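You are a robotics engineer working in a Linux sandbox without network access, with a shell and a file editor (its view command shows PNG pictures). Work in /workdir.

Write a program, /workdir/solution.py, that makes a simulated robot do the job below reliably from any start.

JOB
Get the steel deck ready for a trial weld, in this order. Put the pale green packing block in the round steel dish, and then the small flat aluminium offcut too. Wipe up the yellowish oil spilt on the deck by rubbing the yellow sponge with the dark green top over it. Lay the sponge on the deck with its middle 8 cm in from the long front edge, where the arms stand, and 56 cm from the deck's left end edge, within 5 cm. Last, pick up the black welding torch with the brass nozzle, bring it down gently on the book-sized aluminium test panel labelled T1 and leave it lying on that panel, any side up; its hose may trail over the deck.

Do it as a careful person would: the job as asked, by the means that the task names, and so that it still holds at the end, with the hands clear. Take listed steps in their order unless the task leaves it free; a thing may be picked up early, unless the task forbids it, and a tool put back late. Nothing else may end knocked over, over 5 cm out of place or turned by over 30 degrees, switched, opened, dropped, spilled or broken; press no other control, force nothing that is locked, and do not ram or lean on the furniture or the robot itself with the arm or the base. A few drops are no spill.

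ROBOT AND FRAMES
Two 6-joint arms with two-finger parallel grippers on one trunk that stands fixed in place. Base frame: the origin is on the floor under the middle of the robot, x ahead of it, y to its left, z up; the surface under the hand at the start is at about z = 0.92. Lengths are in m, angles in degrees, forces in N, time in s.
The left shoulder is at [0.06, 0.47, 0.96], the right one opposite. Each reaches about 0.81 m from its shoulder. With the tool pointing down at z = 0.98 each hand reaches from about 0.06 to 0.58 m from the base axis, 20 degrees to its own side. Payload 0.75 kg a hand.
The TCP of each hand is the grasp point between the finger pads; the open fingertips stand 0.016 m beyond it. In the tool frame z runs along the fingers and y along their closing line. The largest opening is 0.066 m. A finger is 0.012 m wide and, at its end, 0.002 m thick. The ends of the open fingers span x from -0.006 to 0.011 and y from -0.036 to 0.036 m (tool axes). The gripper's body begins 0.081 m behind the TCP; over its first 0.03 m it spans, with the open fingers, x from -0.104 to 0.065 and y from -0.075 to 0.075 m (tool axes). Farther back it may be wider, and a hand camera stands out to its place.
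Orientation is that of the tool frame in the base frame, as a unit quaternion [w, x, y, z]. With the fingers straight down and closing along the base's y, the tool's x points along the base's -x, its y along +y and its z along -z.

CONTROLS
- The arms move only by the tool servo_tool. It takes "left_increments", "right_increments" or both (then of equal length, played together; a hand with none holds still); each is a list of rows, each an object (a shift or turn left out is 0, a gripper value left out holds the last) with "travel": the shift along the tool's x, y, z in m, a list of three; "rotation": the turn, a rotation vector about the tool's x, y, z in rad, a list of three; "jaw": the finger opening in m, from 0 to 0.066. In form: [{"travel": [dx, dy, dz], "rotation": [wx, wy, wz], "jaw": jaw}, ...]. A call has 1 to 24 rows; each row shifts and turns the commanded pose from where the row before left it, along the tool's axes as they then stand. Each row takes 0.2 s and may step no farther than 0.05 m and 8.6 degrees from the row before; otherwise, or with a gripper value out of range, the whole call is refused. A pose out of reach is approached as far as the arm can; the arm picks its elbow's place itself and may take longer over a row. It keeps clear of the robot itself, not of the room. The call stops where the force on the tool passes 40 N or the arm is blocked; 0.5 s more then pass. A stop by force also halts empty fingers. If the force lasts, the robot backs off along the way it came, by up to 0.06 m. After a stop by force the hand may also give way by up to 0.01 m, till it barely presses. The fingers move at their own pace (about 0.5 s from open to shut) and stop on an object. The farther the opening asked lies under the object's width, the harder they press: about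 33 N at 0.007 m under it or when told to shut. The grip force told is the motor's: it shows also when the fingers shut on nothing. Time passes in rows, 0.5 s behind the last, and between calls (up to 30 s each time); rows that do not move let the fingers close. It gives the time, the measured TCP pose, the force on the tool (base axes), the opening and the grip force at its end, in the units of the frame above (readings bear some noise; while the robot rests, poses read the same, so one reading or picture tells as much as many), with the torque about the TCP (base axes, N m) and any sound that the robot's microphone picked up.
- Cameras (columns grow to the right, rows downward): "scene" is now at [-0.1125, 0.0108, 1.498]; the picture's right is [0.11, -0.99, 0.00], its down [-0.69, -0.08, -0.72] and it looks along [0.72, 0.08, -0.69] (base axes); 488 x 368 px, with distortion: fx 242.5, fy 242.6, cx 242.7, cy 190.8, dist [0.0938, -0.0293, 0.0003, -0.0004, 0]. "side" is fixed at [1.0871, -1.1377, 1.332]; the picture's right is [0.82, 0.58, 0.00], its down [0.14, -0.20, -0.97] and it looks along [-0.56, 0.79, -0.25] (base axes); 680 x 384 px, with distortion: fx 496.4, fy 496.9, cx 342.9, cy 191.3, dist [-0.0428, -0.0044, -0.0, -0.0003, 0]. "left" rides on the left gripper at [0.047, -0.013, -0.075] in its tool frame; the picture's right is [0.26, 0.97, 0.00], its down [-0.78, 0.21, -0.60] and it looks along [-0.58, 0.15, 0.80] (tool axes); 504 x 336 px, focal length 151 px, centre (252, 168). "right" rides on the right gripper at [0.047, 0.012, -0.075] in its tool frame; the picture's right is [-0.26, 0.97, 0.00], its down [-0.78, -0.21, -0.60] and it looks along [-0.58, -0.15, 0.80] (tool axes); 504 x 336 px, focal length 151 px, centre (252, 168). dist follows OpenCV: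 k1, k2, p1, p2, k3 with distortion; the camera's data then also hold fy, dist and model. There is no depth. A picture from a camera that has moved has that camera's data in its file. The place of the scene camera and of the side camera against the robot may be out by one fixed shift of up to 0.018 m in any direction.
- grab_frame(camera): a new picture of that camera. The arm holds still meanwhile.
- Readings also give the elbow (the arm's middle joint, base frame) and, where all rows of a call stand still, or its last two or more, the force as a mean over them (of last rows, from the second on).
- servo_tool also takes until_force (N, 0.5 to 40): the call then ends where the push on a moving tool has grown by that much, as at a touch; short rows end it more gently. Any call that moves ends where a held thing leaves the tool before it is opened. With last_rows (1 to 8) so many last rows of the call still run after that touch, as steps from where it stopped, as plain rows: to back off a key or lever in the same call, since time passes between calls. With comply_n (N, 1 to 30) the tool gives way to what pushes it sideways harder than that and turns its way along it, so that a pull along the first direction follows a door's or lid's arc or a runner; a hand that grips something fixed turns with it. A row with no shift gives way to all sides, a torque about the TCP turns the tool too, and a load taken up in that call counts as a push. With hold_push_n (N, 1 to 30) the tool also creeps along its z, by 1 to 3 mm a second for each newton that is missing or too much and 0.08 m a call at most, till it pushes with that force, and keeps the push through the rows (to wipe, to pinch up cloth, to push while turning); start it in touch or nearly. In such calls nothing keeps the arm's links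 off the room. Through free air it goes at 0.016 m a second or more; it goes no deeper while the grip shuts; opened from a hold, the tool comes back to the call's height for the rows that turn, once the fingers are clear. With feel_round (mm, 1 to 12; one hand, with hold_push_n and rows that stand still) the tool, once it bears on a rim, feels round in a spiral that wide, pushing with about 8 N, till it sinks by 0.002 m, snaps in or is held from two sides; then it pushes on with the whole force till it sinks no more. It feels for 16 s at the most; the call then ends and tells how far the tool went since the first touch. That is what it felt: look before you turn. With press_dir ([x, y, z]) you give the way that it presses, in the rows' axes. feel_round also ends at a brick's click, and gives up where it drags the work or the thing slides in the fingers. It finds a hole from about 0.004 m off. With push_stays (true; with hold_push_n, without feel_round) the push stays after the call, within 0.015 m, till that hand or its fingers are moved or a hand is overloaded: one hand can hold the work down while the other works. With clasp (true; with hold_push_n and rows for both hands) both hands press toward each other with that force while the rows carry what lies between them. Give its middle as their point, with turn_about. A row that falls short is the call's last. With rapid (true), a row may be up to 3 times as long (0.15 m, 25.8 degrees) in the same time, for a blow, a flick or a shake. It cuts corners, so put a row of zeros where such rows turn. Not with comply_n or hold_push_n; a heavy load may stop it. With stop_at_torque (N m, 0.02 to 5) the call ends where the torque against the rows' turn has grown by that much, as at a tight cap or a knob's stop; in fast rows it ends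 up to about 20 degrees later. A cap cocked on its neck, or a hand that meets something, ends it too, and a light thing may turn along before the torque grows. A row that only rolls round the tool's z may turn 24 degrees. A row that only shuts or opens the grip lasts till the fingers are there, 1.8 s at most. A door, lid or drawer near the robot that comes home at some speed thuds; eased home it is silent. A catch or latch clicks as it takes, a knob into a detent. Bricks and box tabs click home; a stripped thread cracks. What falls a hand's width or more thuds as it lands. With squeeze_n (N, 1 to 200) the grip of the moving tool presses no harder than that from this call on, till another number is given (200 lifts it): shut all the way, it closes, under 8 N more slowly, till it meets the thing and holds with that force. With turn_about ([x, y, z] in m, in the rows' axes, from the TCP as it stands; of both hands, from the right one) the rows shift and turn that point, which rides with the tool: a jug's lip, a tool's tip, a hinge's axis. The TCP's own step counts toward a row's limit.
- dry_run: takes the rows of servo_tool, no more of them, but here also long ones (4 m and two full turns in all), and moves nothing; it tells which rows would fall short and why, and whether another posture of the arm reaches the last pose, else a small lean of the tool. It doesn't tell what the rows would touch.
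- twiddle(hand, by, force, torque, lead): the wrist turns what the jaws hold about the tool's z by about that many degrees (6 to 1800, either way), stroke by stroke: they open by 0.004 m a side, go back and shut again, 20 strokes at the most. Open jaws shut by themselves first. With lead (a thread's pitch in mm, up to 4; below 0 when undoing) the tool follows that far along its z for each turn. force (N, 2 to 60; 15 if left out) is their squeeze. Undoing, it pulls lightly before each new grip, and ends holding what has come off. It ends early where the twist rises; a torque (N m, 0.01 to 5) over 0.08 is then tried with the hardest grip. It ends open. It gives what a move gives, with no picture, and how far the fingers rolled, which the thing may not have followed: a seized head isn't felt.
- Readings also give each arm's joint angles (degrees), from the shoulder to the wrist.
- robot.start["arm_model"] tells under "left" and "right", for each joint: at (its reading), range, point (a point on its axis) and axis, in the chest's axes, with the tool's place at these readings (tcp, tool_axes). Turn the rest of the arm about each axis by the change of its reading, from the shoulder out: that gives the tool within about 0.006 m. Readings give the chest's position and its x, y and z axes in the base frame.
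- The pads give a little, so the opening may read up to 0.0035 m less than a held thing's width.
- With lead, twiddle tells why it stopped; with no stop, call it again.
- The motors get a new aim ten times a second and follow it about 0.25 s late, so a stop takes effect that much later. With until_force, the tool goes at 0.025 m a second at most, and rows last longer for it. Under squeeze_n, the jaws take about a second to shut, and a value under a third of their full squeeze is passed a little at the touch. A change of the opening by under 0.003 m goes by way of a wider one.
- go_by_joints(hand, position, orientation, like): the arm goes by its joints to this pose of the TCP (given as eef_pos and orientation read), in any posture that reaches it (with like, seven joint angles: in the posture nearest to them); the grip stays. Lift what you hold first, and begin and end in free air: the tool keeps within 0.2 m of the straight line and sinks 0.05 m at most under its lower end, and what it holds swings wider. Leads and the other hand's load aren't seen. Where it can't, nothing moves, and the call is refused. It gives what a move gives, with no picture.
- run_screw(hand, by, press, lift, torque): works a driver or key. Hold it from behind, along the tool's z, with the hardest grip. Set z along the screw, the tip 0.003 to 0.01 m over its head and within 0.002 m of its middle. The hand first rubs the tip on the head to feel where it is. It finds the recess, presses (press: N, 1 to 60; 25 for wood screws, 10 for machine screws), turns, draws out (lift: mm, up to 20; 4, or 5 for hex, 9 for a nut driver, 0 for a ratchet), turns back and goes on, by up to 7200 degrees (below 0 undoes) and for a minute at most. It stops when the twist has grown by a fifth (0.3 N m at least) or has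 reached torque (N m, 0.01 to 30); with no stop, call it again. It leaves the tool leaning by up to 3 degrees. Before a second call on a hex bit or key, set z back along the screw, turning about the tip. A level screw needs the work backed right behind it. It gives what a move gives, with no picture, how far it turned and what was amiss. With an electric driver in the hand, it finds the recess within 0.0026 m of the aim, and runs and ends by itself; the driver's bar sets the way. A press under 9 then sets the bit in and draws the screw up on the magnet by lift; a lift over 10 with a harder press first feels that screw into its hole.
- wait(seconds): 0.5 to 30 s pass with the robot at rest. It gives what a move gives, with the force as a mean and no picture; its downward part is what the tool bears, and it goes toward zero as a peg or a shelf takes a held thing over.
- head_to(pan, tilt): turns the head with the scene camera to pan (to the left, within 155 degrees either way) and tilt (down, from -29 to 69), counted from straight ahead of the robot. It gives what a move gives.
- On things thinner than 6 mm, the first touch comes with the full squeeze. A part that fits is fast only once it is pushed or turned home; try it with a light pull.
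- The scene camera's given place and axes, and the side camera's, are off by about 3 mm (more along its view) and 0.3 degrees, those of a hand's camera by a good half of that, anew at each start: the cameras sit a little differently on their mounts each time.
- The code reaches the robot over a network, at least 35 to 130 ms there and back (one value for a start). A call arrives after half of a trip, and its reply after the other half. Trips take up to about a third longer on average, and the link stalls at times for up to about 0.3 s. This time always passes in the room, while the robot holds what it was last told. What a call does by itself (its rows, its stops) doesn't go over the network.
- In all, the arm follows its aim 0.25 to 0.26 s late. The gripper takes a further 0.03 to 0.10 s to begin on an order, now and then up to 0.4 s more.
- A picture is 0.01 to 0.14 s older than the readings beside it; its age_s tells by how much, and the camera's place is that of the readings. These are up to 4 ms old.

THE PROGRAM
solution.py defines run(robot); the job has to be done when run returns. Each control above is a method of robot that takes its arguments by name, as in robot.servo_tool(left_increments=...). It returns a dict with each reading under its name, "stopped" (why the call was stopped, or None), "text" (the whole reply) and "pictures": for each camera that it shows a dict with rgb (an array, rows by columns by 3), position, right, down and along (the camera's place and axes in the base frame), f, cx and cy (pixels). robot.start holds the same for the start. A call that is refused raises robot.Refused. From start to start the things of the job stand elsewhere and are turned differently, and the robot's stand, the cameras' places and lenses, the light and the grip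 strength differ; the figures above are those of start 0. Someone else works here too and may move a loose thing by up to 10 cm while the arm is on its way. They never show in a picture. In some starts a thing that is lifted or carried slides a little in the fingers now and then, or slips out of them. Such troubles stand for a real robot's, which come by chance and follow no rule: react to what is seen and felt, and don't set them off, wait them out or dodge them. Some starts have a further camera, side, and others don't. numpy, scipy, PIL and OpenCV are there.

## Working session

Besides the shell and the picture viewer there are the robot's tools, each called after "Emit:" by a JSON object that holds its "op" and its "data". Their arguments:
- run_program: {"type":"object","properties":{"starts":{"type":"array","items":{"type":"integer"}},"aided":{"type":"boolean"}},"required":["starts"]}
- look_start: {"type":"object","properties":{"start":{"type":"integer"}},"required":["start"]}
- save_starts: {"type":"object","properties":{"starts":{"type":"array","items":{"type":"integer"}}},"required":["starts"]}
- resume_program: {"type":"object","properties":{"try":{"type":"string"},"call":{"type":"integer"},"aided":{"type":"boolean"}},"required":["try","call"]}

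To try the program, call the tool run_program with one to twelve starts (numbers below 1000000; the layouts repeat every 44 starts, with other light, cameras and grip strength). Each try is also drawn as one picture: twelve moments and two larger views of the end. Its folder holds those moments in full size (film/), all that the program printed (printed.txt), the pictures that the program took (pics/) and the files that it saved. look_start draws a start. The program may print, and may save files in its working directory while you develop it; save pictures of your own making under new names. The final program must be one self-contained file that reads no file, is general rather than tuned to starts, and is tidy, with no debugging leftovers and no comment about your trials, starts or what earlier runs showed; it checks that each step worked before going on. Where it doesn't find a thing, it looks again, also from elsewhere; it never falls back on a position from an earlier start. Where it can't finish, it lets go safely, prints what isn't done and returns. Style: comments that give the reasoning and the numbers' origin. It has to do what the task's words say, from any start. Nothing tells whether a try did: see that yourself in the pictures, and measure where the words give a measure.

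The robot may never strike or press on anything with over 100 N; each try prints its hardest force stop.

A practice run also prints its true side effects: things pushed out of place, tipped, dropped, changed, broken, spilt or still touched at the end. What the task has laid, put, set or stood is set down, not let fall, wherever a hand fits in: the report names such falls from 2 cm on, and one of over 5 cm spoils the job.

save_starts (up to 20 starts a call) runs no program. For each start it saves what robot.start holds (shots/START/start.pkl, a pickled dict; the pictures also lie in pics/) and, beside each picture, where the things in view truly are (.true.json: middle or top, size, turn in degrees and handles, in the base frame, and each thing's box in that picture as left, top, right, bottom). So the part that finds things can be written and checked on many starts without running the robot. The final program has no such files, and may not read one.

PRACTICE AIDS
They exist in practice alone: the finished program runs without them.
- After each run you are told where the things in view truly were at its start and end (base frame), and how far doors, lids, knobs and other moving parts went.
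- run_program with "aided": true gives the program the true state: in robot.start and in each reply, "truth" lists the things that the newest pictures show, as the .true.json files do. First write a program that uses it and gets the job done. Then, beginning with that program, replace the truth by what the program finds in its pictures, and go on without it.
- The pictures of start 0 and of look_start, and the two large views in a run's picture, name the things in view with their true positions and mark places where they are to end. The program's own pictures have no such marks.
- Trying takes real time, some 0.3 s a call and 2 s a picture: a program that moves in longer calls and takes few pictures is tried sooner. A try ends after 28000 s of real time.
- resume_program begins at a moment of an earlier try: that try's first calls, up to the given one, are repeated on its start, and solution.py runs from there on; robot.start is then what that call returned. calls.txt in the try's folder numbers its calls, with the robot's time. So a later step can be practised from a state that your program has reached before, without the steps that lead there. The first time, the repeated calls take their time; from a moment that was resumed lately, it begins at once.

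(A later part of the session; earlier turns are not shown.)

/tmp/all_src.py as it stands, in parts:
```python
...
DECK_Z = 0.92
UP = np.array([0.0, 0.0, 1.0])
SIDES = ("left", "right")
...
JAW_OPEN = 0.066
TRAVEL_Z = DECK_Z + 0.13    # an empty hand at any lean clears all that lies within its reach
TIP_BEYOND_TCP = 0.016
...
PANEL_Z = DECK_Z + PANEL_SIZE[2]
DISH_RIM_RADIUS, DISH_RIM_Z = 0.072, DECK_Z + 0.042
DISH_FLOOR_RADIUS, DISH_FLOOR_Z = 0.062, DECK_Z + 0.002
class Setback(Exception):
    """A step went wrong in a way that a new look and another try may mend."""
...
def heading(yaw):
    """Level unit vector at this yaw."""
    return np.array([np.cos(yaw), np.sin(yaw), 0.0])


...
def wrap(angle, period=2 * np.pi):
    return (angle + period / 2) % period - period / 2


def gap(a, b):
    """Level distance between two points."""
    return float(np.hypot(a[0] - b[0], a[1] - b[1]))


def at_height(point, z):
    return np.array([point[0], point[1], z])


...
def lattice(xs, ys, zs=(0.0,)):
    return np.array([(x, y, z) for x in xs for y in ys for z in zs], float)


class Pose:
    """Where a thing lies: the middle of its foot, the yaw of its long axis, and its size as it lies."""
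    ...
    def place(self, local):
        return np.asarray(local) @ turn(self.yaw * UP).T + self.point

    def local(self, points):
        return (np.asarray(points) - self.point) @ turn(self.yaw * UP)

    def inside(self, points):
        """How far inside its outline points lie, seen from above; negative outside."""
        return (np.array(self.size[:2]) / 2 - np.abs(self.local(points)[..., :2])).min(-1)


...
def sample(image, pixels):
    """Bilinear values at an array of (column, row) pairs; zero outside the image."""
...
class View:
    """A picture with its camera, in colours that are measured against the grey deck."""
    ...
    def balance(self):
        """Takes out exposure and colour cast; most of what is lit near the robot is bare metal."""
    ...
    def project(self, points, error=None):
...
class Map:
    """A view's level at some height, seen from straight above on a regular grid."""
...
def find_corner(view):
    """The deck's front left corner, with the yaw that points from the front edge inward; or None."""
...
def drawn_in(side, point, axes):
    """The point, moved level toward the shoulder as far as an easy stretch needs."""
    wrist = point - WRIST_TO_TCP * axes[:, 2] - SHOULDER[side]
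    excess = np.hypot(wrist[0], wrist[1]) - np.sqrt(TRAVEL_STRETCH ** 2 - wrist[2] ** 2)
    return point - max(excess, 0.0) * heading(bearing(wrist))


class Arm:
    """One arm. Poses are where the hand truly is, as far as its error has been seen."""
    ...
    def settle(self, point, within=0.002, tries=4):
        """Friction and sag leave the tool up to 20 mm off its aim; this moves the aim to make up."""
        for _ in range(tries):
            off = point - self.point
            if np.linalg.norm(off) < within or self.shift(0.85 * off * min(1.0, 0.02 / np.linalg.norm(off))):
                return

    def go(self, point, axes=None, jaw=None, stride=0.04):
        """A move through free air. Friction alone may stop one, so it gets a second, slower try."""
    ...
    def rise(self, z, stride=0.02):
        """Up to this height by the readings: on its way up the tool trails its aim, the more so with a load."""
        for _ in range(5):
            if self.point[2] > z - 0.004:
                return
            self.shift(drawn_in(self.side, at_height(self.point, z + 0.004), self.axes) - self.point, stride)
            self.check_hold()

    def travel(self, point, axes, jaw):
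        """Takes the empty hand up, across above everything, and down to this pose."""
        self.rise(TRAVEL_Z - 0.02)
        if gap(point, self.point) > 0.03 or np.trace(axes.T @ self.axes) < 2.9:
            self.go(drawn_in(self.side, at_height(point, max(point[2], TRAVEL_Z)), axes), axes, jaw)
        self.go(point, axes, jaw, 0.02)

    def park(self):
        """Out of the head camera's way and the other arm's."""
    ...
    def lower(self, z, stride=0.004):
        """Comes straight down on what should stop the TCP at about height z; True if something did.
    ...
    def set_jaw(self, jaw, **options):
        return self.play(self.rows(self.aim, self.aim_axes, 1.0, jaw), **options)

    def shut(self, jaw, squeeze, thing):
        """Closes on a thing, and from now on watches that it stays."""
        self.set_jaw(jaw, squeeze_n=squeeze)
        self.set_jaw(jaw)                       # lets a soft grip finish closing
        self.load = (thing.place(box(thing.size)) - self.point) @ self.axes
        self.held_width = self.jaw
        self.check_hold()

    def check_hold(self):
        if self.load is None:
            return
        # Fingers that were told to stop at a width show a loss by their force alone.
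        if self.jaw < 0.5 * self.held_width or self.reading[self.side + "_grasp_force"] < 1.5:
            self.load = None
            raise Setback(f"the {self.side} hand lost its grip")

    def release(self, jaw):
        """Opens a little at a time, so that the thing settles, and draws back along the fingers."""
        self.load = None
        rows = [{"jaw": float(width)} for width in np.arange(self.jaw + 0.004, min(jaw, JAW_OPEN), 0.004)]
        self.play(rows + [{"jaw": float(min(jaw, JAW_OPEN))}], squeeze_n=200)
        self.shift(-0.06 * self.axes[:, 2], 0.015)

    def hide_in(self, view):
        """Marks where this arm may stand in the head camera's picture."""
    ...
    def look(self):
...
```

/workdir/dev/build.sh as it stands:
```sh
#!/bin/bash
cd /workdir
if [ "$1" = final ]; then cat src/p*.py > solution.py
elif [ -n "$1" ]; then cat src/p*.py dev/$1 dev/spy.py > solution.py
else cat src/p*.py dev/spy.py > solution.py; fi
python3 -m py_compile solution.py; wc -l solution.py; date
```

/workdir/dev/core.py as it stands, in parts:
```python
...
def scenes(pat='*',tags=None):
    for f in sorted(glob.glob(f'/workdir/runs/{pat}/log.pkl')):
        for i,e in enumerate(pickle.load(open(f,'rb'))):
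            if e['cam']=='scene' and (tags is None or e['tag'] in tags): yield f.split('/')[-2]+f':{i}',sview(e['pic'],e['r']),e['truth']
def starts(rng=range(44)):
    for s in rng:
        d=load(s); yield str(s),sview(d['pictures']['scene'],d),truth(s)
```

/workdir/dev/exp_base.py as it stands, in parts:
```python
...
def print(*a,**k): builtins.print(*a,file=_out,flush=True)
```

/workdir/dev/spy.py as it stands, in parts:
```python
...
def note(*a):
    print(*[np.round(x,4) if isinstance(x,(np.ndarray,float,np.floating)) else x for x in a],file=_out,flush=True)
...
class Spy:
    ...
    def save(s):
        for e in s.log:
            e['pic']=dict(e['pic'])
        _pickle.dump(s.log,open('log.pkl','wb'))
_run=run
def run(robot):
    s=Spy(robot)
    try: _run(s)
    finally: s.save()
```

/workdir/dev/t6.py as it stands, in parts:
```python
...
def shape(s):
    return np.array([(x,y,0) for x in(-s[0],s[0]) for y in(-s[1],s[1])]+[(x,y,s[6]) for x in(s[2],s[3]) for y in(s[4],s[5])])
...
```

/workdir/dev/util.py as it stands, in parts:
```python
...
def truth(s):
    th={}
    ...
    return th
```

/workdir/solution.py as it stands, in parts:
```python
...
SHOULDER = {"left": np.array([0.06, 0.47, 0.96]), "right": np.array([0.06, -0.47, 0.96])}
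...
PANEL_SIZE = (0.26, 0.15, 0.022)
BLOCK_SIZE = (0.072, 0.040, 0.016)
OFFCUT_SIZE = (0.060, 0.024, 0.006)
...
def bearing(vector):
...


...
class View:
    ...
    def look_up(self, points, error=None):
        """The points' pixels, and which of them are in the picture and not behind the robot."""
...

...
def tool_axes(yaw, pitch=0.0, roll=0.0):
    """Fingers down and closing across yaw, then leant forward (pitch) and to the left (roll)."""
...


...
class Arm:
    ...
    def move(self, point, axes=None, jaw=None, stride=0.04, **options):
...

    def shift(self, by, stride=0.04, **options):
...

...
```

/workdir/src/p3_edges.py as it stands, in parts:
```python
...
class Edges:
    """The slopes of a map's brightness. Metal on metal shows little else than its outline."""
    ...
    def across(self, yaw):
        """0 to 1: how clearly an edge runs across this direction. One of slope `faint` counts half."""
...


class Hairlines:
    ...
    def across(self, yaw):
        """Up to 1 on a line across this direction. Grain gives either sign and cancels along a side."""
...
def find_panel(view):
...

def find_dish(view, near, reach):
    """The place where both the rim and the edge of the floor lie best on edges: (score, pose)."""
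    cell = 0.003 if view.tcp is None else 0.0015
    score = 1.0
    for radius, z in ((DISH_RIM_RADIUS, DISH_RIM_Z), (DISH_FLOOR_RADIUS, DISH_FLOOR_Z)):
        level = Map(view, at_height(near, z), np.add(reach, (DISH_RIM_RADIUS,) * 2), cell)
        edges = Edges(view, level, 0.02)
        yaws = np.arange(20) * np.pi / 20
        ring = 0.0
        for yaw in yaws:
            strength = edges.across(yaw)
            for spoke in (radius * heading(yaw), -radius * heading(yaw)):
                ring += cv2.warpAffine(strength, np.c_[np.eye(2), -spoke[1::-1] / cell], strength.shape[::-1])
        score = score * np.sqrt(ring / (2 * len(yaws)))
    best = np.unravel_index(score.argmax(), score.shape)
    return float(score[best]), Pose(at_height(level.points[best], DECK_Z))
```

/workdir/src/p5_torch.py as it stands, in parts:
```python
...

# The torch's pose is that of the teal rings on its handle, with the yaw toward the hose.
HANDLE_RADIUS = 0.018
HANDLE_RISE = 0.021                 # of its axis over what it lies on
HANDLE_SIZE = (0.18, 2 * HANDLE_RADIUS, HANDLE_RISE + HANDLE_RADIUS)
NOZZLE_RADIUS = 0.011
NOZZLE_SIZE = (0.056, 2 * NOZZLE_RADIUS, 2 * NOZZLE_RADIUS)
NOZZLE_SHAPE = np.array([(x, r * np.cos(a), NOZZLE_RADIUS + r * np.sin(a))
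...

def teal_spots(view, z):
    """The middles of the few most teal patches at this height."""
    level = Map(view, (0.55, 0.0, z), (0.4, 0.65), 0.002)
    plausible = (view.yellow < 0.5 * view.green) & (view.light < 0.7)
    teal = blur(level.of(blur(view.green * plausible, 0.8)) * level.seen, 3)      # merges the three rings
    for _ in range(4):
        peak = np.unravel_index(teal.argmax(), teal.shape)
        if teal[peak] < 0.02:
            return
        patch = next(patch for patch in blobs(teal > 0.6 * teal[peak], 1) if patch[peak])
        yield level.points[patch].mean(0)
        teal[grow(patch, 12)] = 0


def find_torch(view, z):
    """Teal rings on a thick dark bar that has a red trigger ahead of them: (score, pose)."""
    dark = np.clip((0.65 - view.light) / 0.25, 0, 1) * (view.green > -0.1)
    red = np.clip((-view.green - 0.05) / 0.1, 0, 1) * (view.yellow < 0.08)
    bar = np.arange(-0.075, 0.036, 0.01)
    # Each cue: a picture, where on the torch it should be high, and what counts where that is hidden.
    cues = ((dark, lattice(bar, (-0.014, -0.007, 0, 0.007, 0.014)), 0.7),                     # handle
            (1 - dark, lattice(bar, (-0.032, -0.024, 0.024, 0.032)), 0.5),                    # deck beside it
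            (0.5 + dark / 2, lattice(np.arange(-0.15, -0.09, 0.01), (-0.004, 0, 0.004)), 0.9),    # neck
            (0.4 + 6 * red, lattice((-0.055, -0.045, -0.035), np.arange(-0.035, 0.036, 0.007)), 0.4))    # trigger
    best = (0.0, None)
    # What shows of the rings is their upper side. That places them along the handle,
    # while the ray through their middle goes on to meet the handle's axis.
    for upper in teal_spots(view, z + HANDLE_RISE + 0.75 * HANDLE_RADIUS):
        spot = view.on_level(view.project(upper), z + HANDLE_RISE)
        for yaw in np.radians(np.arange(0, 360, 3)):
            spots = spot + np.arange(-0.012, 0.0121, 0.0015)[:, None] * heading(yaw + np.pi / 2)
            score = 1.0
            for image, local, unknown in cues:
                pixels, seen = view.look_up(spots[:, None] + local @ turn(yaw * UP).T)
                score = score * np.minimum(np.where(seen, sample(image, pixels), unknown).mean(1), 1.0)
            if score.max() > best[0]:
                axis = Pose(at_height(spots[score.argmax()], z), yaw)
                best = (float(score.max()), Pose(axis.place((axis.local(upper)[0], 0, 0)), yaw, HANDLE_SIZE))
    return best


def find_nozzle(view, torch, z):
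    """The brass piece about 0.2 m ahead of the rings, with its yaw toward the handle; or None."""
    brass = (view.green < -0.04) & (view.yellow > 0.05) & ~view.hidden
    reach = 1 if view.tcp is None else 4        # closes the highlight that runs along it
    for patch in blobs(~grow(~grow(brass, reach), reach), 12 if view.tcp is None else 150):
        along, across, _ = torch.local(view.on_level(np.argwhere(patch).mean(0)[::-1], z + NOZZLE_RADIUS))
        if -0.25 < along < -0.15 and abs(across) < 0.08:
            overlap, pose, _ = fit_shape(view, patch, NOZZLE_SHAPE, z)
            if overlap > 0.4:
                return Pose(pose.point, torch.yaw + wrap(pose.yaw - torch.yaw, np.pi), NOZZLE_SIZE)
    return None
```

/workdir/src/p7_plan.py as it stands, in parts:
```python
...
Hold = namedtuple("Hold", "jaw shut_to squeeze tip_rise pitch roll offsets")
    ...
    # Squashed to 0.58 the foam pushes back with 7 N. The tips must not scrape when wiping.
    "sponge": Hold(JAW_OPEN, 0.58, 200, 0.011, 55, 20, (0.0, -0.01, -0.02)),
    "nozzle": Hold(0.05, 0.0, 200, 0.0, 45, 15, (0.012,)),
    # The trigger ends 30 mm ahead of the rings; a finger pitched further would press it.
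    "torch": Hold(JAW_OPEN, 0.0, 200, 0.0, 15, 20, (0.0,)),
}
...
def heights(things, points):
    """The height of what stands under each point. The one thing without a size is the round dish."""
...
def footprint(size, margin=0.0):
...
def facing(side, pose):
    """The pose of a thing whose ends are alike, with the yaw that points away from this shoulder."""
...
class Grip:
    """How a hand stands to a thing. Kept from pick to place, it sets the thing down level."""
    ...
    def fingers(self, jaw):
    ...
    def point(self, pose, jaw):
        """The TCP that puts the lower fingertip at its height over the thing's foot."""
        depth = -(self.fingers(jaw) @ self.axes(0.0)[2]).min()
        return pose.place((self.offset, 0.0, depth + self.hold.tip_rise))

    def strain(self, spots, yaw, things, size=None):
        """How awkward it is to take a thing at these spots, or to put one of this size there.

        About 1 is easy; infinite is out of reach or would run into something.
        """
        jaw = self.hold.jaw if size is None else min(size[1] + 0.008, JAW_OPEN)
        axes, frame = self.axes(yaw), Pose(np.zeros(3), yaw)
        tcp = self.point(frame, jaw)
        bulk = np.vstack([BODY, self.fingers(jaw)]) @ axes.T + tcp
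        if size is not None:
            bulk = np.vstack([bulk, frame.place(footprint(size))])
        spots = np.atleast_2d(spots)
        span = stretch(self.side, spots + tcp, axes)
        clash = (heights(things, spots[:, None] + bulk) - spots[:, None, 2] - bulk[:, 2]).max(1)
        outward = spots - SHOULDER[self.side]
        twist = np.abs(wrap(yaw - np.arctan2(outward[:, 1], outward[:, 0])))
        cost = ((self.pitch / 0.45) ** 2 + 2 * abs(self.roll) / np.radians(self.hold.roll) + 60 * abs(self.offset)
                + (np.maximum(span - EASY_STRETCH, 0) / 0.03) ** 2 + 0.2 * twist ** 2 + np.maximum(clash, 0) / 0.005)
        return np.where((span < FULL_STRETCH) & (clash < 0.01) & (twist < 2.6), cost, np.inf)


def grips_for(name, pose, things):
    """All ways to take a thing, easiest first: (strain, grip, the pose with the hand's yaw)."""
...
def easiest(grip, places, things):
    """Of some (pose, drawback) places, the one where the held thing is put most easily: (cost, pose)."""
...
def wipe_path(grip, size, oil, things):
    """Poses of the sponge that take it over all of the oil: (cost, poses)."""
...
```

```bash
cd /workdir && python3 - <<'EOF'
s=open('src/p7_plan.py').read()
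s=s.replace('''    "sponge": Hold(JAW_OPEN, 0.58, 200, 0.011, 55, 20, (0.0, -0.01, -0.02)),''','''    # Rolled any further, the open fingers no longer straddle it.
    "sponge": Hold(JAW_OPEN, 0.58, 200, 0.011, 55, 15, (0.0, -0.01, -0.02, -0.028)),''')
s=s.replace('''        """The TCP that puts the lower fingertip at its height over the thing's foot."""
        depth = -(self.fingers(jaw) @ self.axes(0.0)[2]).min()
        return pose.place((self.offset, 0.0, depth + self.hold.tip_rise))
''','''        """The TCP that puts the fingertips at their height over the thing's foot, and neither below it."""
        axes = self.axes(0.0)
        lower_tip = -(self.fingers(jaw) @ axes[2]).min()
        return pose.place((self.offset, 0.0, max(lower_tip, TIP_BEYOND_TCP + self.hold.tip_rise)))

    def squared(self):
        """The grip once the thing is lifted: flat sides turn square to the pads."""
        return Grip(self.name, self.side, self.pitch, 0.0, self.offset)
''')
open('src/p7_plan.py','w').write(s)
EOF
cat > src/p8_cell.py <<'EOF'
# ---------------------------------------------------------------- knowing where things are, and moving them

HEAD_POSES = ((0, 48), (25, 45), (-25, 45), (0, 60), (0, 33))       # pan and tilt; the first shows the whole deck
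# The least score that counts as a find, midway between those of true and of chance matches.
ENOUGH = {"panel": 0.38, "dish": 0.42, "block": 0.55, "offcut": 0.72, "sponge": 0.6, "torch": 0.28}


class Cell:
    """The robot and what it knows of the deck."""

    def __init__(self, robot):
        self.robot = robot
        self.arms = {side: Arm(robot, side) for side in SIDES}
        self.known = {}             # name: pose
        self.corner = None
        self.overview = None        # the head camera's last picture with the arms parked
        self.by_head = {}           # where that camera, uncorrected, saw things that haven't been handled since
        self.head_errors = []       # from there to where a hand saw them

    def things(self, *without):
        return [pose for name, pose in self.known.items() if name not in without]

    def find(self, view, name, near=(0.5, 0.0), reach=0.75):
        """A thing's pose in a view, or None; and what the view tells of the hand's error."""
        if name == "nozzle":
            torch = self.known["torch"]
            ground = float(heights(self.things("torch", "nozzle"), torch.place(NOZZLE_AT)))
            return find_nozzle(view, torch, min(ground, PANEL_Z)), None
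        if name in ("panel", "dish"):
            score, pose = find_panel(view) if name == "panel" else find_dish(view, near, reach)
            return (pose if score > ENOUGH[name] else None), None
        finder = {"block": find_block, "offcut": find_offcut, "sponge": find_sponge, "torch": find_torch}[name]
        best = (ENOUGH[name], None, None)
        for z in (DECK_Z, PANEL_Z):
            score, pose, *error = finder(view, z, near, reach)
            if pose is not None:
                on_panel = "panel" in self.known and self.known["panel"].inside(pose.point) > 0
                score -= 0.15 * (on_panel != (z == PANEL_Z))
                if score > best[0]:
                    best = (score, pose, error[0] if error else None)
        return best[1:]

    def head_view(self):
        view = View(self.robot.grab_frame(camera="scene")["pictures"]["scene"])
        view.eye += self.head_error
        for arm in self.arms.values():
            arm.hide_in(view)
        return view.balance()

    @property
    def head_error(self):
        return np.median(self.head_errors or [np.zeros(3)], axis=0)

    def survey(self, *needed):
        """Parks the arms and looks over the deck, from other head poses too while something needed is missing."""
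        for arm in self.arms.values():
            arm.park()
        self.by_head = {}
        for pan, tilt in HEAD_POSES:
            self.robot.head_to(pan=pan, tilt=tilt)
            view = self.head_view()
            if (pan, tilt) == HEAD_POSES[0]:
                self.overview = view
            for name in ("panel", "dish", "block", "sponge", "torch", "nozzle"):
                if name not in self.by_head and (name != "nozzle" or "torch" in self.by_head):
                    pose, _ = self.find(view, name)
                    if pose is not None:
                        self.known[name], self.by_head[name] = pose, pose.point - self.head_error
            corner = None if "corner" in self.by_head else find_corner(view)
            if corner is not None:
                self.corner, self.by_head["corner"] = corner, corner.point - self.head_error
            missing = [name for name in needed if name not in self.by_head]
            if not missing:
                if (pan, tilt) != HEAD_POSES[0]:
                    self.robot.head_to(pan=HEAD_POSES[0][0], tilt=HEAD_POSES[0][1])
                return
        raise Setback("can't see the " + " or the ".join(missing))

    def sight(self, arm, name, near=None):
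        """Looks from the hand for a thing that may have been moved by 0.1 m; returns its pose, or None."""
        near = self.known[name].point if near is None else near
        pose, error = self.find(arm.look(), name, near, 0.13)
        if pose is None:
            return None
        self.known[name] = pose
        if name == "sponge":                    # its outline is large and crisp enough to tell the lean
            arm.error += error
        # The head camera is off by up to 18 mm and the hand by 10; more means that the thing was moved.
        seen = self.by_head.pop(name, None)
        if seen is not None and gap(seen, pose.point) < 0.035:
            self.head_errors.append(at_height(pose.point - seen, 0.0))
        return pose

    def use(self, side):
        self.arms[SIDES[side == SIDES[0]]].park()
        return self.arms[side]

    def take(self, name, onward):
        """Grasps a thing and returns the grip. onward(grip) tells what the next move would then cost."""
        for _ in range(4):
            ways = grips_for(name, self.known[name], self.things(name))
            if not ways:
                raise Setback(f"the {name} is out of reach")
            # The few easiest grips of each hand are enough to choose from.
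            ways = [way for side in SIDES for way in [way for way in ways if way[1].side == side][:30]]
            _, grip, planned = min(ways, key=lambda way: way[0] + onward(way[1]))
            arm, axes = self.use(grip.side), grip.axes(planned.yaw)
            arm.travel(grip.point(planned, grip.hold.jaw) - 0.075 * axes[:, 2], axes, JAW_OPEN)
            pose = self.sight(arm, name)
            if pose is None:
                raise Setback(f"the {name} isn't where it was")
            if gap(pose.point, planned.point) < 0.03 and abs(wrap(pose.yaw - planned.yaw, np.pi)) < 0.2:
                self.close_in(arm, grip, planned.yaw)
                return grip
        raise Setback(f"the {name} doesn't stay in one place")

    def close_in(self, arm, grip, yaw):
        """Comes down on a thing that the hand has in sight, aiming anew on the way, and shuts on it."""
        name, hold = grip.name, grip.hold

        def aim():
            seen = self.known[name]
            pose = Pose(seen.point, yaw + wrap(seen.yaw - yaw, np.pi), seen.size)
            return pose, grip.point(pose, hold.jaw), grip.axes(pose.yaw)

        # The sponge leaves the open fingers 3 mm a side, so it needs more looks, and closer ones.
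        for back in (0.055, 0.035, 0.026) if name == "sponge" else (0.05,):
            before, point, axes = aim()
            arm.go(point - back * axes[:, 2], axes, stride=0.015)
            arm.settle(point - back * axes[:, 2], 0.0015)
            pose = self.sight(arm, name)
            if pose is None or gap(pose.point, before.point) > 0.02:
                raise Setback(f"lost sight of the {name}")
        pose, point, axes = aim()
        if name == "sponge":
            for back in (0.024, 0.017, 0.009, 0.0):
                arm.settle(point - back * axes[:, 2], 0.0015, 3)
        else:
            above = point + (0.012 + min(pose.size[2], 0.016)) * UP
            arm.go(above, axes, hold.jaw, 0.01)
            arm.settle(above)
            arm.lower(point[2])
        if arm.point[2] > point[2] + 0.011:
            raise Setback(f"the fingers didn't get down round the {name}")
        arm.shut(hold.shut_to * pose.size[1], hold.squeeze, pose)
        del self.known[name]
        self.by_head.pop(name, None)
        if not hold.shut_to and abs(arm.jaw / pose.size[1] - 0.95) > 0.3:
            arm.release(JAW_OPEN)
            raise Setback(f"the fingers missed the {name}")

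    def carry(self, grip, pose, clearance=0.025):
        """Takes the held thing to above a pose. It goes low and gently, in case it slips."""
        arm = self.arms[grip.side]
        point, axes = grip.point(pose, arm.jaw), grip.axes(pose.yaw)
        swath = np.linspace(arm.point, point, 30)[:, None] + footprint((0.13, 0.13))
        z = max(heights(self.things(), swath).max(), pose.point[2]) + point[2] - pose.point[2] + clearance
        arm.rise(z, 0.01)
        arm.go(drawn_in(arm.side, at_height(point, z + 0.005), axes), axes, stride=0.015)

    def set_down(self, grip, pose):
        """Lowers the held thing from above a pose till it touches, and lets go."""
        arm = self.arms[grip.side]
        point, axes = grip.point(pose, arm.jaw), grip.axes(pose.yaw)
        ground = heights(self.things(), pose.place(footprint(pose.size, 0.02))).max()
        above = at_height(point, min(arm.point[2], ground + point[2] - pose.point[2] + 0.015))
        arm.go(above, axes, stride=0.01)
        arm.settle(above, 0.003)
        arm.lower(point[2])
        if arm.point[2] > point[2] + 0.018:
            raise Setback(f"the {grip.name} met something on its way down")
        self.known[grip.name] = Pose(pose.point + at_height(arm.point - point, 0.0), pose.yaw, pose.size)
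        arm.release(pose.size[1] + 0.008)

    def free_spots(self, size, yaw):
        """Spots on bare deck where a thing can lie for a while, between the two arms."""
        spots = lattice(np.arange(0.24, 0.56, 0.02), np.arange(-0.5, 0.4, 0.02), (DECK_Z,))
        area = spots[:, None] + Pose(np.zeros(3), yaw).place(footprint(size, 0.02))
        view = self.overview
        marked = (np.abs(view.green) > 0.06) | (view.yellow > 0.07) | (view.light < 0.5)     # oil, tools, hose
        bare = sample(marked.astype(np.float32), view.project(area)).max(1) < 0.5
        on_deck = self.corner.local(area)[..., 0].min(1) > 0.01
        return spots[bare & on_deck & (heights(self.things(), area).max(1) == DECK_Z)]

    def stage(self, grip, size, side, goal, keep_off=None):
        """Sets the held thing down where this side's hand can take it easily on to the goal."""
        arm, things = self.arms[grip.side], self.things()
        best = (np.inf, None)
        for yaw in np.radians(np.arange(0, 360, 15)):
            spots = self.free_spots(size, yaw)
            if keep_off is not None:
                spots = spots[np.linalg.norm(spots - keep_off, axis=1) > 0.08]
            if len(spots) == 0:
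                continue
            onward = np.min([Grip(grip.name, side, pitch).strain(spots, yaw + flip, things)
                             for pitch in (0.0, 0.25, 0.5) for flip in (0.0, np.pi)], axis=0)
            way = np.linalg.norm(spots - arm.point, axis=1) + np.linalg.norm(spots - goal, axis=1)
            cost = grip.strain(spots, yaw, things, size) + onward + 3 * way
            if cost.min() < best[0]:
                best = (cost.min(), Pose(spots[cost.argmin()], yaw, size))
        if best[1] is None:
            raise Setback(f"no free place to set the {grip.name} down")
        self.carry(grip, best[1])
        self.set_down(grip, best[1])

    def let_go(self):
        """Whatever a hand still holds is brought down till it rests; then the hands rise, open."""
        for arm in self.arms.values():
            if arm.load is not None:
                arm.load = None
                arm.lower(DECK_Z + TIP_BEYOND_TCP)
                arm.release(arm.jaw + 0.015)
            if not arm.parked:
                arm.rise(TRAVEL_Z - 0.02)
                arm.set_jaw(JAW_OPEN, squeeze_n=200)


EOF
python3 - <<'EOF'
s=open('/workdir/src/p5_torch.py').read()
s=s.replace("def find_torch(view, z):","def find_torch(view, z, near, reach):")
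s=s.replace("def teal_spots(view, z):","def teal_spots(view, z, near, reach):").replace("level = Map(view, (0.55, 0.0, z), (0.4, 0.65), 0.002)","level = Map(view, at_height(near, z), (min(reach, 0.4), reach), 0.002)")
s=s.replace("0.75 * HANDLE_RADIUS):","0.75 * HANDLE_RADIUS, near, reach):")
s=s.replace("NOZZLE_RADIUS = 0.011\n","NOZZLE_AT = np.array([-0.206, -0.034, 0.0])\nNOZZLE_RADIUS = 0.011\n")
open('/workdir/src/p5_torch.py','w').write(s)
s=open('/workdir/src/p3_edges.py').read()
a=s.index('def find_dish')
s=s[:a]+'''def find_dish(view, near, reach):
    """The place where both the rim and the edge of the floor lie best on edges: (score, pose)."""
    cell = 0.003 if view.tcp is None else 0.0015
    yaws = np.arange(20) * np.pi / 20
    score = 1.0
    for radius, z in ((DISH_RIM_RADIUS, DISH_RIM_Z), (DISH_FLOOR_RADIUS, DISH_FLOOR_Z)):
        level = Map(view, at_height(near, z), np.minimum(reach, (0.3, 0.7)) + DISH_RIM_RADIUS, cell)
        edges = Edges(view, level, 0.02)
        ring = 0.0
        for yaw in yaws:
            found = np.dstack([edges.across(yaw) * level.seen, level.seen]).astype(np.float32)
            for spoke in (radius * heading(yaw), -radius * heading(yaw)):
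                ring += cv2.warpAffine(found, np.c_[np.eye(2), -spoke[1::-1] / cell], level.seen.shape[::-1])
        # The fingers and what they hold may hide up to half of the circle at no cost.
        score = score * np.sqrt(ring[..., 0] / np.maximum(ring[..., 1], len(yaws)))
    best = np.unravel_index(score.argmax(), score.shape)
    return float(score[best]), Pose(at_height(level.points[best], DECK_Z))


'''
open('/workdir/src/p3_edges.py','w').write(s)
EOF
cat > dev/t22.py <<'EOF'
from core import *
for n,v,T in list(scenes('*',['home','end']))+list(starts()):
    c=np.array(T['steel parts dish']['centre'])
    s,p=find_dish(v,(.5,0),.75)
    print(n,round(s,2),round(gap(p.point,c)*1000),end=' | ')
    if ':' in n and not n.endswith(':0'):
        s,p=find_panel(v);print('PANEL',round(s,2),round(gap(p.point,T['aluminium test panel']['centre'])*1000),end=' | ')
EOF
cd dev; python3 t22.py
```

```text
005_start19:0 0.52 4 | 005_start4:0 0.49 7 | 005_start9:0 0.51 8 | 006_start4:0 0.48 7 | 006_start4:15 0.49 8 | PANEL 0.67 12 | 007_start19:0 0.52 4 | 008_start19:0 0.52 6 | 008_start19:43 0.55 2 | PANEL 0.71 10 | 009_start16:0 0.52 10 | 009_start16:25 0.54 8 | PANEL 0.43 15 | 009_start3:0 0.49 2 | 009_start3:25 0.49 2 | PANEL 0.57 11 | 0 0.58 10 | 1 0.59 11 | 2 0.48 12 | 3 0.49 4 | 4 0.5 7 | 5 0.57 11 | 6 0.57 10 | 7 0.58 12 | 8 0.56 15 | 9 0.52 11 | 10 0.52 3 | 11 0.53 6 | 12 0.5 10 | 13 0.5 4 | 14 0.5 7 | 15 0.53 9 | 16 0.5 10 | 17 0.5 5 | 18 0.5 3 | 19 0.53 4 | 20 0.52 2 | 21 0.54 4 | 22 0.55 8 | 23 0.55 8 | 24 0.52 4 | 25 0.52 4 | 26 0.59 9 | 27 0.5 9 | 28 0.56 5 | 29 0.56 3 | 30 0.47 8 | 31 0.6 4 | 32 0.45 3 | 33 0.53 7 | 34 0.55 9 | 35 0.6 3 | 36 0.49 4 | 37 0.54 8 | 38 0.57 9 | 39 0.53 6 | 40 0.51 9 | 41 0.57 11 | 42 0.54 2 | 43 0.49 4 | 
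```

```bash
cd /workdir && python3 - <<'EOF'
s=open('src/p5_torch.py').read()
s=s.replace("# The torch's pose is that of the teal rings on its handle, with the yaw toward the hose.","# The torch's pose is that of its handle, with the yaw toward the hose.")
s=s.replace("HANDLE_SIZE = (0.18,","HANDLE_SIZE = (0.137,")
s=s.replace("NOZZLE_AT = np.array([-0.206, -0.034, 0.0])","RINGS_AT = np.array([0.021, 0.0, 0.0])\nNOZZLE_AT = np.array([-0.185, -0.034, 0.0])")
s=s.replace("axis.place((axis.local(upper)[0], 0, 0))","axis.place(axis.local(upper) * (1, 0, 0) - RINGS_AT)")
s=s.replace("about 0.2 m ahead of the rings","about 0.19 m ahead of the handle's middle").replace("if -0.25 < along < -0.15 and","if abs(along - NOZZLE_AT[0]) < 0.05 and")
open('src/p5_torch.py','w').write(s)
s=open('src/p7_plan.py').read()
s=s.replace('''15, 20, (0.0,)),''','''15, 20, (RINGS_AT[0],)),''')
s=s.replace("+ 60 * abs(self.offset)","+ 60 * max(-self.offset, 0)")
open('src/p7_plan.py','w').write(s)
s=open('src/p8_cell.py').read()
s=s.replace('''    def sight(self, arm, name, near=None):
        """Looks from the hand for a thing that may have been moved by 0.1 m; returns its pose, or None."""
        near = self.known[name].point if near is None else near
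        pose, error = self.find(arm.look(), name, near, 0.13)
''','''    def sight(self, arm, name, near=None, view=None):
        """Looks from the hand for a thing that may have been moved by 0.1 m; returns its pose, or None."""
        near = self.known[name].point if near is None else near
        pose, error = self.find(view or arm.look(), name, near, 0.13)
''')
s=s.replace('''            corner = None if "corner" in self.by_head else find_corner(view)
            if corner is not None:
                self.corner, self.by_head["corner"] = corner, corner.point - self.head_error
''','''            corner = None if "corner" in self.by_head else find_corner(view)
            if corner is not None:
                self.corner, self.by_head["corner"] = corner, corner.point - self.head_error
            if self.oil is None and self.corner is not None:
                # A spill is some 45 cm2; small patches of its colour are the fringes of other things.
                spills = [spots for spots in oil_spots(view, (0.5, 0.0), (0.25, 0.6), 0.06) if len(spots) > 100]
                self.oil = spills[0] - self.head_error if spills else None
            if self.oil is not None:
                self.by_head["oil"] = self.oil
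''')
s=s.replace('''        self.corner = None
''','''        self.corner = None
        self.oil = None             # points of the spill, where the head camera saw them
''')
open('src/p8_cell.py','w').write(s)
EOF
cat > src/p9_job.py <<'EOF'
# ---------------------------------------------------------------- the job

RELAY_COST = 5.0                # setting a thing down for the other hand, in units of Grip.strain
SPONGE_GOAL = (0.08, -0.56, 0.0)    # from the deck's front left corner, as the job says
SPRING_BACK = 0.3               # the share of a turn that the hose takes back once the torch is let go


class Job(Cell):
    """Each step does one move from a new survey, and returns True once it sees that its work is done."""

    def __init__(self, robot):
        super().__init__(robot)
        self.finished = set()       # the things that were last set down at their goal, and the oil once gone
        self.mishap = None          # where a hand was when something last went wrong
        self.torch_tries = 0

    def insist(self, step, *args, rounds=10):
        for _ in range(rounds):
            try:
                if step(*args):
                    return True
            except Setback as setback:
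                print("Trying again:", setback)
                self.mishap = next((arm.point for arm in self.arms.values() if not arm.parked), None)
                self.let_go()
        return False

    # ---- the block and the offcut

    def search_offcut(self):
        """The head camera barely shows the offcut, so a hand looks: where it should be, then round about."""
        panel = self.known["panel"]
        hints = [self.known.pop("offcut").point] if "offcut" in self.known else []
        hints += [point for point in (self.mishap, panel.point) if point is not None]
        around = [hint + 0.11 * heading(yaw) for hint in hints for yaw in panel.yaw + np.arange(6) * np.pi / 3]
        for spot in hints + around:
            side = min(SIDES, key=lambda side: gap(spot, SHOULDER[side]))
            # The picture is widest along the closing line, so that goes along the panel.
            axes = tool_axes(facing(side, Pose(spot, panel.yaw + np.pi / 2)).yaw)
            arm = self.use(side)
            arm.travel(drawn_in(side, at_height(spot, PANEL_Z + 0.12), axes), axes, JAW_OPEN)
            if self.sight(arm, "offcut", spot):
                return
        raise Setback("can't see the offcut")

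    def dish_places(self, name):
        """(pose, drawback) pairs in the dish: the block to one side, the offcut in the room left beside it."""
        middle = at_height(self.known["dish"].point, DISH_FLOOR_Z)
        if name == "block":
            return [(Pose(middle + sign * 0.016 * heading(yaw + np.pi / 2), yaw, BLOCK_SIZE), 0.0)
                    for yaw in np.radians(np.arange(0, 360, 20)) for sign in (1, -1)]
        block = self.known["block"]
        along, across, _ = block.local(middle)
        # 45 mm between their middles leaves room for a finger. On top of the block is the last resort.
        spots = [(at_height(block.place((along, np.copysign(apart, across), 0)), DISH_FLOOR_Z), drawback)
                 for apart, drawback in ((0.045, 0.0), (0.04, 1.0))]
        spots.append((at_height(block.point, DISH_FLOOR_Z + BLOCK_SIZE[2]), RELAY_COST + 2))
        return [(Pose(spot, block.yaw + flip, OFFCUT_SIZE), drawback) for spot, drawback in spots for flip in (0, np.pi)]

    def in_dish(self, name):
        return gap(self.known[name].point, self.known["dish"].point) < DISH_FLOOR_RADIUS

    def put_in_dish(self, name):
        self.survey("corner", "panel", "dish", "block")
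        if name == "offcut" and (name not in self.known or self.mishap is not None):
            self.search_offcut()
        self.mishap = None
        # One that has fallen in is taken again and set down, if the fingers fit round it.
        if self.in_dish(name) and (name in self.finished or not grips_for(name, self.known[name], self.things(name))):
            return True

        def to_dish(grip):
            return easiest(grip.squared(), self.dish_places(name), self.things(name))

        self.finished.discard(name)
        grip = self.take(name, lambda grip: min(to_dish(grip)[0], RELAY_COST)).squared()
        arm = self.arms[grip.side]
        cost, pose = to_dish(grip)
        for _ in range(3):
            if cost > RELAY_COST + 3:
                break
            self.carry(grip, pose)
            view = arm.look()
            if not (self.sight(arm, "dish", view=view) or self.glance("dish")):
                break
            if name == "offcut":
                self.sight(arm, "block", self.known["dish"].point, view)
            cost, better = to_dish(grip)
            if cost <= RELAY_COST + 3 and gap(better.point, pose.point) < 0.04:
                self.set_down(grip, better)
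                self.finished.add(name)
                return bool(self.sight(arm, name)) and self.in_dish(name)
            pose = better
        dish = self.known["dish"].point
        self.stage(grip, pose.size, min(SIDES, key=lambda side: gap(dish, SHOULDER[side])), dish)
        return False

    # ---- the sponge

    def swing_sponge(self):
        """Turns a sponge that lies too far off and crosswise, by a low push on its farther end."""
        side = min(SIDES, key=lambda side: gap(self.known["sponge"].point, SHOULDER[side]))
        arm, outward = self.use(side), bearing(self.known["sponge"].point - SHOULDER[side])
        axes = tool_axes(outward, np.radians(35))
        arm.travel(drawn_in(side, self.known["sponge"].point + 0.09 * UP - 0.06 * heading(outward), axes), axes, JAW_OPEN)
        if not self.sight(arm, "sponge"):
            raise Setback("the sponge isn't where it was")
        sponge = facing(side, self.known["sponge"])
        askew = wrap(sponge.yaw - outward)
        if abs(askew) < 0.5:
            raise Setback("the sponge is out of reach")
        # Pushed 30 mm from its middle, it pivots about as far on the other side. A tip
        # 10 mm above the deck pushes it too low to tip it over.
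        pivot, flank = np.array([-0.03, 0.0, 0.0]), np.copysign(sponge.size[1] / 2, askew)
        tips = [sponge.place((0.03, flank + np.copysign(0.02, flank), 0.01))]
        for swung in np.linspace(0, np.clip(askew, -0.9, 0.9), 4):
            tips.append(Pose(sponge.place(pivot), sponge.yaw - swung).place((0.03, flank, 0.01) - pivot))
        points = np.array(tips) - TIP_BEYOND_TCP * axes[:, 2]
        arm.go(points[0] + 0.04 * UP, axes, 0.0, 0.02)
        arm.go(points[0], stride=0.01)
        arm.settle(points[0], 0.003)
        for step in np.diff(points, axis=0):
            if arm.shift(step, 0.006):
                break
        arm.shift(-0.06 * axes[:, 2], 0.015)

    def wipe(self, grip, size):
        """Rubs the held sponge over the oil until the head camera sees none left."""
        arm = self.arms[grip.side]
        spill = self.oil + self.head_error
        middle, left_over = spill.mean(0), spill
        for _ in range(4):
            _, poses = wipe_path(grip, size, left_over, self.things())
            if poses is None:
                break
            self.carry(grip, poses[0])
            start, axes = grip.point(poses[0], arm.jaw), grip.axes(poses[0].yaw)
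            arm.go(start + 0.015 * UP, axes, stride=0.01)
            arm.lower(start[2])
            for pose in poses[1:]:
                arm.move(at_height(grip.point(pose, arm.jaw), arm.point[2]), axes, stride=0.012,
                         hold_push_n=4, press_dir=(-UP @ arm.aim_axes).tolist())
                arm.check_hold()
            # 0.2 m toward its own side, the hand is out of the head camera's way.
            self.carry(grip, Pose(middle + (0, np.copysign(0.2, SHOULDER[grip.side][1]), 0), poses[0].yaw, size))
            view = self.head_view()
            # A streak too thin for full colour still comes to a quarter of it.
            traces = [spots for spots in oil_spots(view, middle, (0.12, 0.12), 0.04)
                      if np.linalg.norm(spill - spots.mean(0), axis=1).min() < 0.02]
            if not traces and view.look_up(spill)[1].mean() > 0.9:
                self.finished.add("oil")
                return
            left_over = np.vstack(traces or [spill])

    def wipe_and_lay(self):
        self.survey("corner", "oil", "sponge")
        goal, size = self.corner.place(SPONGE_GOAL), self.known["sponge"].size
        # The job allows 50 mm; the rest is for the camera's error.
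        if {"oil", "sponge"} <= self.finished and gap(self.known["sponge"].point, goal) < 0.03:
            return True
        if not grips_for("sponge", self.known["sponge"], self.things("sponge")):
            self.swing_sponge()
            return False

        def to_goal(grip):
            spots = [goal] + [goal + off * heading(yaw) for off in (0.012, 0.024) for yaw in np.arange(6) * np.pi / 3]
            places = [(Pose(spot, yaw, size), 100 * gap(spot, goal))
                      for spot in spots for yaw in np.radians(np.arange(0, 360, 20))]
            return easiest(grip, places, self.things("sponge"))

        costs = {}

        def onward(grip):
            key = (grip.side, grip.pitch, grip.offset)
            if key not in costs:
                costs[key] = (to_goal(grip.squared()) if "oil" in self.finished else
                              wipe_path(grip.squared(), size, self.oil + self.head_error, self.things("sponge")))[0]
            return min(costs[key] + 100 * abs(grip.offset), 2 * RELAY_COST)

        self.finished.discard("sponge")
        grip = self.take("sponge", onward).squared()
        size = self.held_size
        if "oil" not in self.finished and onward(grip) < 2 * RELAY_COST:
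            self.wipe(grip, size)
        cost, pose = to_goal(grip)
        if "oil" in self.finished and cost < np.inf:
            self.carry(grip, pose)
            self.set_down(grip, pose)
            self.finished.add("sponge")
        else:
            task = goal if "oil" in self.finished else self.oil.mean(0)
            self.stage(grip, size, min(SIDES, key=lambda side: gap(task, SHOULDER[side])), task, keep_off=goal)
        return False

    # ---- the torch

    def draw_torch_near(self):
        """The handle lies beyond reach, but the nozzle doesn't: lifts that a little and draws the torch in."""
        rings = self.known["torch"].place(RINGS_AT)
        arm = self.arms[self.take("nozzle", lambda grip: 0.0).side]
        inward = at_height(SHOULDER[arm.side] - rings, 0.0)
        # At 0.565 from the shoulder the handle takes a hand that is nearly upright.
        pull = inward * max(1 - 0.565 / np.linalg.norm(inward), 0.05)
        end, start = arm.point + pull, arm.point
        arm.rise(PANEL_Z + 0.024, 0.008)
        arm.shift(at_height(end - arm.point, 0.0), 0.008)
        arm.check_hold()
        ground = heights([self.known["panel"]], arm.point + footprint((0.03, 0.03))).max()
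        arm.lower(ground + TIP_BEYOND_TCP)
        arm.release(0.05)

    def torch_places(self, torch):
        """(pose, drawback) pairs that keep nozzle and rings on the panel, also after the hose has sprung back."""
        panel, places = self.known["panel"], []
        bearers = np.array([NOZZLE_AT, RINGS_AT])
        for swing in np.radians(np.arange(-100, 81, 5)):
            laid, sprung = (Pose(np.zeros(3), torch.yaw + share * swing).place(bearers) for share in (1, 1 - SPRING_BACK))
            points = np.vstack([laid, sprung])
            spots = panel.place(lattice(np.arange(-0.1, 0.101, 0.005), np.arange(-0.06, 0.061, 0.005), (PANEL_SIZE[2],)))
            margin = panel.inside(spots[:, None] + points).min(1)
            drawback = (max(0.035 - margin.max(), 0) / 0.012) ** 2 + abs(swing)
            places.append((Pose(spots[margin.argmax()], torch.yaw + swing, HANDLE_SIZE), drawback))
        return places

    def lay_torch(self):
        self.survey("panel", "torch", "nozzle")
        panel, torch, nozzle = (self.known[name] for name in ("panel", "torch", "nozzle"))
        margin = panel.inside(np.array([torch.place(RINGS_AT), nozzle.point])).min()
        if "torch" in self.finished and (margin > 0.0 or self.torch_tries > 2 and panel.inside(torch.point) > 0.02):
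            return True
        ways = grips_for("torch", torch, self.things("torch", "nozzle"))
        if not ways or ways[0][0] > 6.5:
            self.draw_torch_near()
            return False
        self.finished.discard("torch")
        grip = self.take("torch", lambda grip: 0.0)
        arm = self.arms[grip.side]
        nozzle = self.known.pop("nozzle")
        held = Pose(arm.point, bearing(np.cross(arm.axes[:, 1], UP)))
        # The round handle may be rolled a little on the way. A nozzle that lay higher than the handle is dipped level.
        dip = np.clip((nozzle.point[2] - torch.point[2]) / -NOZZLE_AT[0], 0.0, None)
        places = self.torch_places(held)
        options = [Grip("torch", grip.side, grip.pitch - dip, grip.roll + roll, grip.offset)
                   for roll in np.radians((-15, 0, 15))]
        (cost, pose), grip = min(((easiest(option, places, self.things()), option) for option in options),
                                 key=lambda way: way[0][0] + 4 * abs(way[1].roll - grip.roll))
        if cost == np.inf:
            raise Setback("the panel is out of reach")
        # Drawn in nose first, like a trailer, the hose lines up behind the torch and has less to spring back.
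        self.carry(grip, Pose(pose.place((0.15, 0, 0)), pose.yaw, pose.size), 0.035)
        self.carry(grip, pose, 0.035)
        self.set_down(grip, pose)
        self.finished.add("torch")
        self.torch_tries += 1
        return False


def run(robot):
    job = Job(robot)
    steps = [("put the block in the dish", job.put_in_dish, "block"),
             ("put the offcut in the dish", job.put_in_dish, "offcut"),
             ("wipe up the oil and lay the sponge down", job.wipe_and_lay),
             ("lay the torch on the panel", job.lay_torch)]
    try:
        while steps and job.insist(*steps[0][1:]):
            steps.pop(0)
    except robot.Refused as refusal:
        print("A call was refused:", refusal)
    job.let_go()
    for words, *_ in steps:
        print("Not done:", words)
    if not steps:
        print("All done.")
EOF
python3 - <<'EOF'
s=open('/workdir/src/p8_cell.py').read()
s=s.replace('''    def sight(self''','''    def glance(self, name):
        """Looks for a thing with the head, past the arms as they stand; returns its pose, or None."""
        pose, _ = self.find(self.head_view(), name)
        if pose is not None:
            self.known[name] = pose
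        return pose

    def sight(self''')
s=s.replace("        del self.known[name]\n","        self.held_size = self.known.pop(name).size\n")
s=s.replace("        self.overview = None ","        self.held_size = None       # of the thing last grasped, as it lay\n        self.overview = None ")
open('/workdir/src/p8_cell.py','w').write(s)
s=open('/workdir/dev/spy.py').read()
s=s.replace("_run=run\n",'''def _f(x):
    if isinstance(x,Pose): return f"P({x.point[0]:.3f},{x.point[1]:.3f},{x.point[2]:.3f},{np.degrees(wrap(x.yaw)):.0f}{'' if x.size is None else ' w%.0f'%(x.size[1]*1000)})"
    if isinstance(x,Grip): return f"G({x.name} {x.side} p{np.degrees(x.pitch):.0f} r{np.degrees(x.roll):.0f} o{x.offset*1000:.0f})"
    if isinstance(x,Arm): return x.side
    if isinstance(x,View) or callable(x): return '.'
    if isinstance(x,(tuple,list)): return '('+','.join(_f(y) for y in x)+')'
    if isinstance(x,(np.ndarray,float,np.floating)): return str(np.round(x,3))
    return str(x)
def _trace(cls,n):
    f=getattr(cls,n)
    def g(self,*a,**k):
        note('>',n,*[_f(x) for x in a]); old=self.robot.tag; self.robot.tag=n[:6]+':'+next((getattr(x,'name',x) for x in a if isinstance(x,(str,Grip))),'')
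        try: r=f(self,*a,**k)
        except Setback as e:
            note('<!',n,e); raise
        finally: self.robot.tag=old
        if r is not None: note('<',n,_f(r))
        if n=='survey': note('   known',*[k+_f(v) for k,v in self.known.items()],'corner',_f(self.corner),'bias',_f(self.head_error),'oil',None if self.oil is None else (len(self.oil),_f(self.oil.mean(0))))
        if n=='survey' and self.robot.truth: note('   truth',*[f"{k}{v.get('centre',v.get('top'))}{v.get('yaw','')}" for k,v in self.robot.truth.items()])
        return r
    setattr(cls,n,g)
for _n in('survey','glance','sight','take','close_in','carry','set_down','stage','let_go'): _trace(Cell,_n)
for _n in('search_offcut','put_in_dish','swing_sponge','wipe','wipe_and_lay','draw_torch_near','lay_torch'): _trace(Job,_n)
def _score(n):
    f=globals()[n]
    def g(view,*a):
        r=f(view,*a)
        if view.tcp is not None or r[0]<ENOUGH[n[5:]]+.06: note('     ',n,'%.2f'%r[0],_f(r[1]),*([np.degrees(r[2][:2]).round(1),round(r[2][2]*1000,1)] if len(r)>2 and r[2] is not None and view.tcp is not None else []))
        return r
    globals()[n]=g
for _n in('find_panel','find_dish','find_block','find_offcut','find_sponge','find_torch'): _score(_n)
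_oil=oil_spots
def oil_spots(v,m,h,l):
    r=_oil(v,m,h,l); note('      oil',[(len(p),p.mean(0)[:2].round(3).tolist()) for p in r]); return r
_run=run
''')
s=s.replace("    finally: s.save()","    finally: s.save(); note('calls',s.n,'pics',len(s.log),'cpu',_time.process_time())")
open('/workdir/dev/spy.py','w').write(s)
EOF
dev/build.sh; python3 -m pyflakes solution.py 2>/dev/null | head
```

```text
1512 solution.py
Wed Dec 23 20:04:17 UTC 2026
```

Emit:
{"op": "run_program", "data": {"starts": [4,42], "aided": true}}

```text
start 4: the program ran to its end; ended at 176 s after 145 calls; force stops 0; side effects: sponge was laid on the spill, not wiped over it; picture: runs/010_start4/film.png
truly, at the start (base frame, m): packing block middle [0.354, -0.273, 0.95], turned -103.0 degrees; steel parts dish middle [0.307, 0.084, 0.941], turned 159.0 degrees; aluminium offcut middle [0.329, -0.38, 0.945], turned -103.0 degrees; sponge middle [0.475, 0.109, 0.936]; steel deck top [0.57, -0.3, 0.92], turned -90.0 degrees; welding torch middle [0.641, -0.442, 0.938], turned -90.0 degrees; aluminium test panel middle [0.36, -0.336, 0.931], turned -103.0 degrees; pliers middle [0.342, 0.299, 0.928], turned -90.0 degrees; gas nozzle middle [0.541, -0.351, 0.93], turned -90.0 degrees; torch trigger middle [0.663, -0.452, 0.939], slid to -0.0 (shut 0.0, open 0.005)
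truly, at the end (base frame, m): packing block middle [0.315, 0.097, 0.942], turned -119.0 degrees; steel parts dish middle [0.307, 0.083, 0.941], turned 160.0 degrees; aluminium offcut middle [0.33, -0.379, 0.945], turned -103.0 degrees; sponge middle [0.475, 0.109, 0.936]; steel deck top [0.57, -0.3, 0.92], turned -90.0 degrees; welding torch middle [0.641, -0.442, 0.938], turned -90.0 degrees; aluminium test panel middle [0.361, -0.335, 0.931], turned -103.0 degrees; pliers middle [0.342, 0.299, 0.928], turned -90.0 degrees; gas nozzle middle [0.541, -0.351, 0.93], turned -90.0 degrees; torch trigger middle [0.663, -0.452, 0.939], slid to -0.0 (shut 0.0, open 0.005)
truly, parts that move: torch trigger slides from 0 (shut) to 5 (open) mm: -0 at the start, -0 to -0 on the way, -0 at the end
Trying again: can't see the block
Trying again: can't see the block
Trying again: can't see the block
Trying again: can't see the block
Trying again: can't see the block
Trying again: can't see the block
Trying again: can't see the block
Trying again: can't see the block
Trying again: can't see the block
Trying again: can't see the block
Not done: put the offcut in the dish
Not done: wipe up the oil and lay the sponge down
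Not done: lay the torch on the panel

start 42: the program ran to its end; ended at 677 s after 472 calls; force stops 1, the hardest at 41 N; side effects: sponge was laid on the spill, not wiped over it; picture: runs/010_start42/film.png
truly, at the start (base frame, m): packing block middle [0.295, -0.214, 0.95], turned -72.0 degrees; steel parts dish middle [0.357, 0.258, 0.941], turned -90.0 degrees; aluminium offcut middle [0.329, -0.319, 0.945], turned -72.0 degrees; sponge middle [0.609, 0.179, 0.936]; steel deck top [0.57, -0.15, 0.92], turned -90.0 degrees; welding torch middle [0.641, -0.292, 0.938], turned -90.0 degrees; aluminium test panel middle [0.333, -0.265, 0.931], turned -72.0 degrees; gas nozzle middle [0.54, -0.202, 0.93], turned -90.0 degrees; pliers middle [0.342, 0.449, 0.928], turned -90.0 degrees
truly, at the end (base frame, m): packing block middle [0.352, 0.239, 0.942], turned -43.0 degrees; steel parts dish middle [0.357, 0.257, 0.941], turned -90.0 degrees; aluminium offcut middle [0.284, -0.019, 0.923], turned -91.0 degrees; sponge middle [0.609, 0.179, 0.936]; steel deck top [0.57, -0.15, 0.92], turned -90.0 degrees; welding torch middle [0.641, -0.292, 0.938], turned -90.0 degrees; aluminium test panel middle [0.336, -0.264, 0.931], turned -73.0 degrees; pliers middle [0.342, 0.449, 0.928], turned -90.0 degrees; gas nozzle middle [0.54, -0.202, 0.93], turned -90.0 degrees
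truly, parts that move: torch trigger slides from 0 (shut) to 5 (open) mm: -0 at the start, -0 to -0 on the way, -0 at the end
Trying again: lost sight of the block
Not done: put the offcut in the dish
Not done: wipe up the oil and lay the sponge down
Not done: lay the torch on the panel
```

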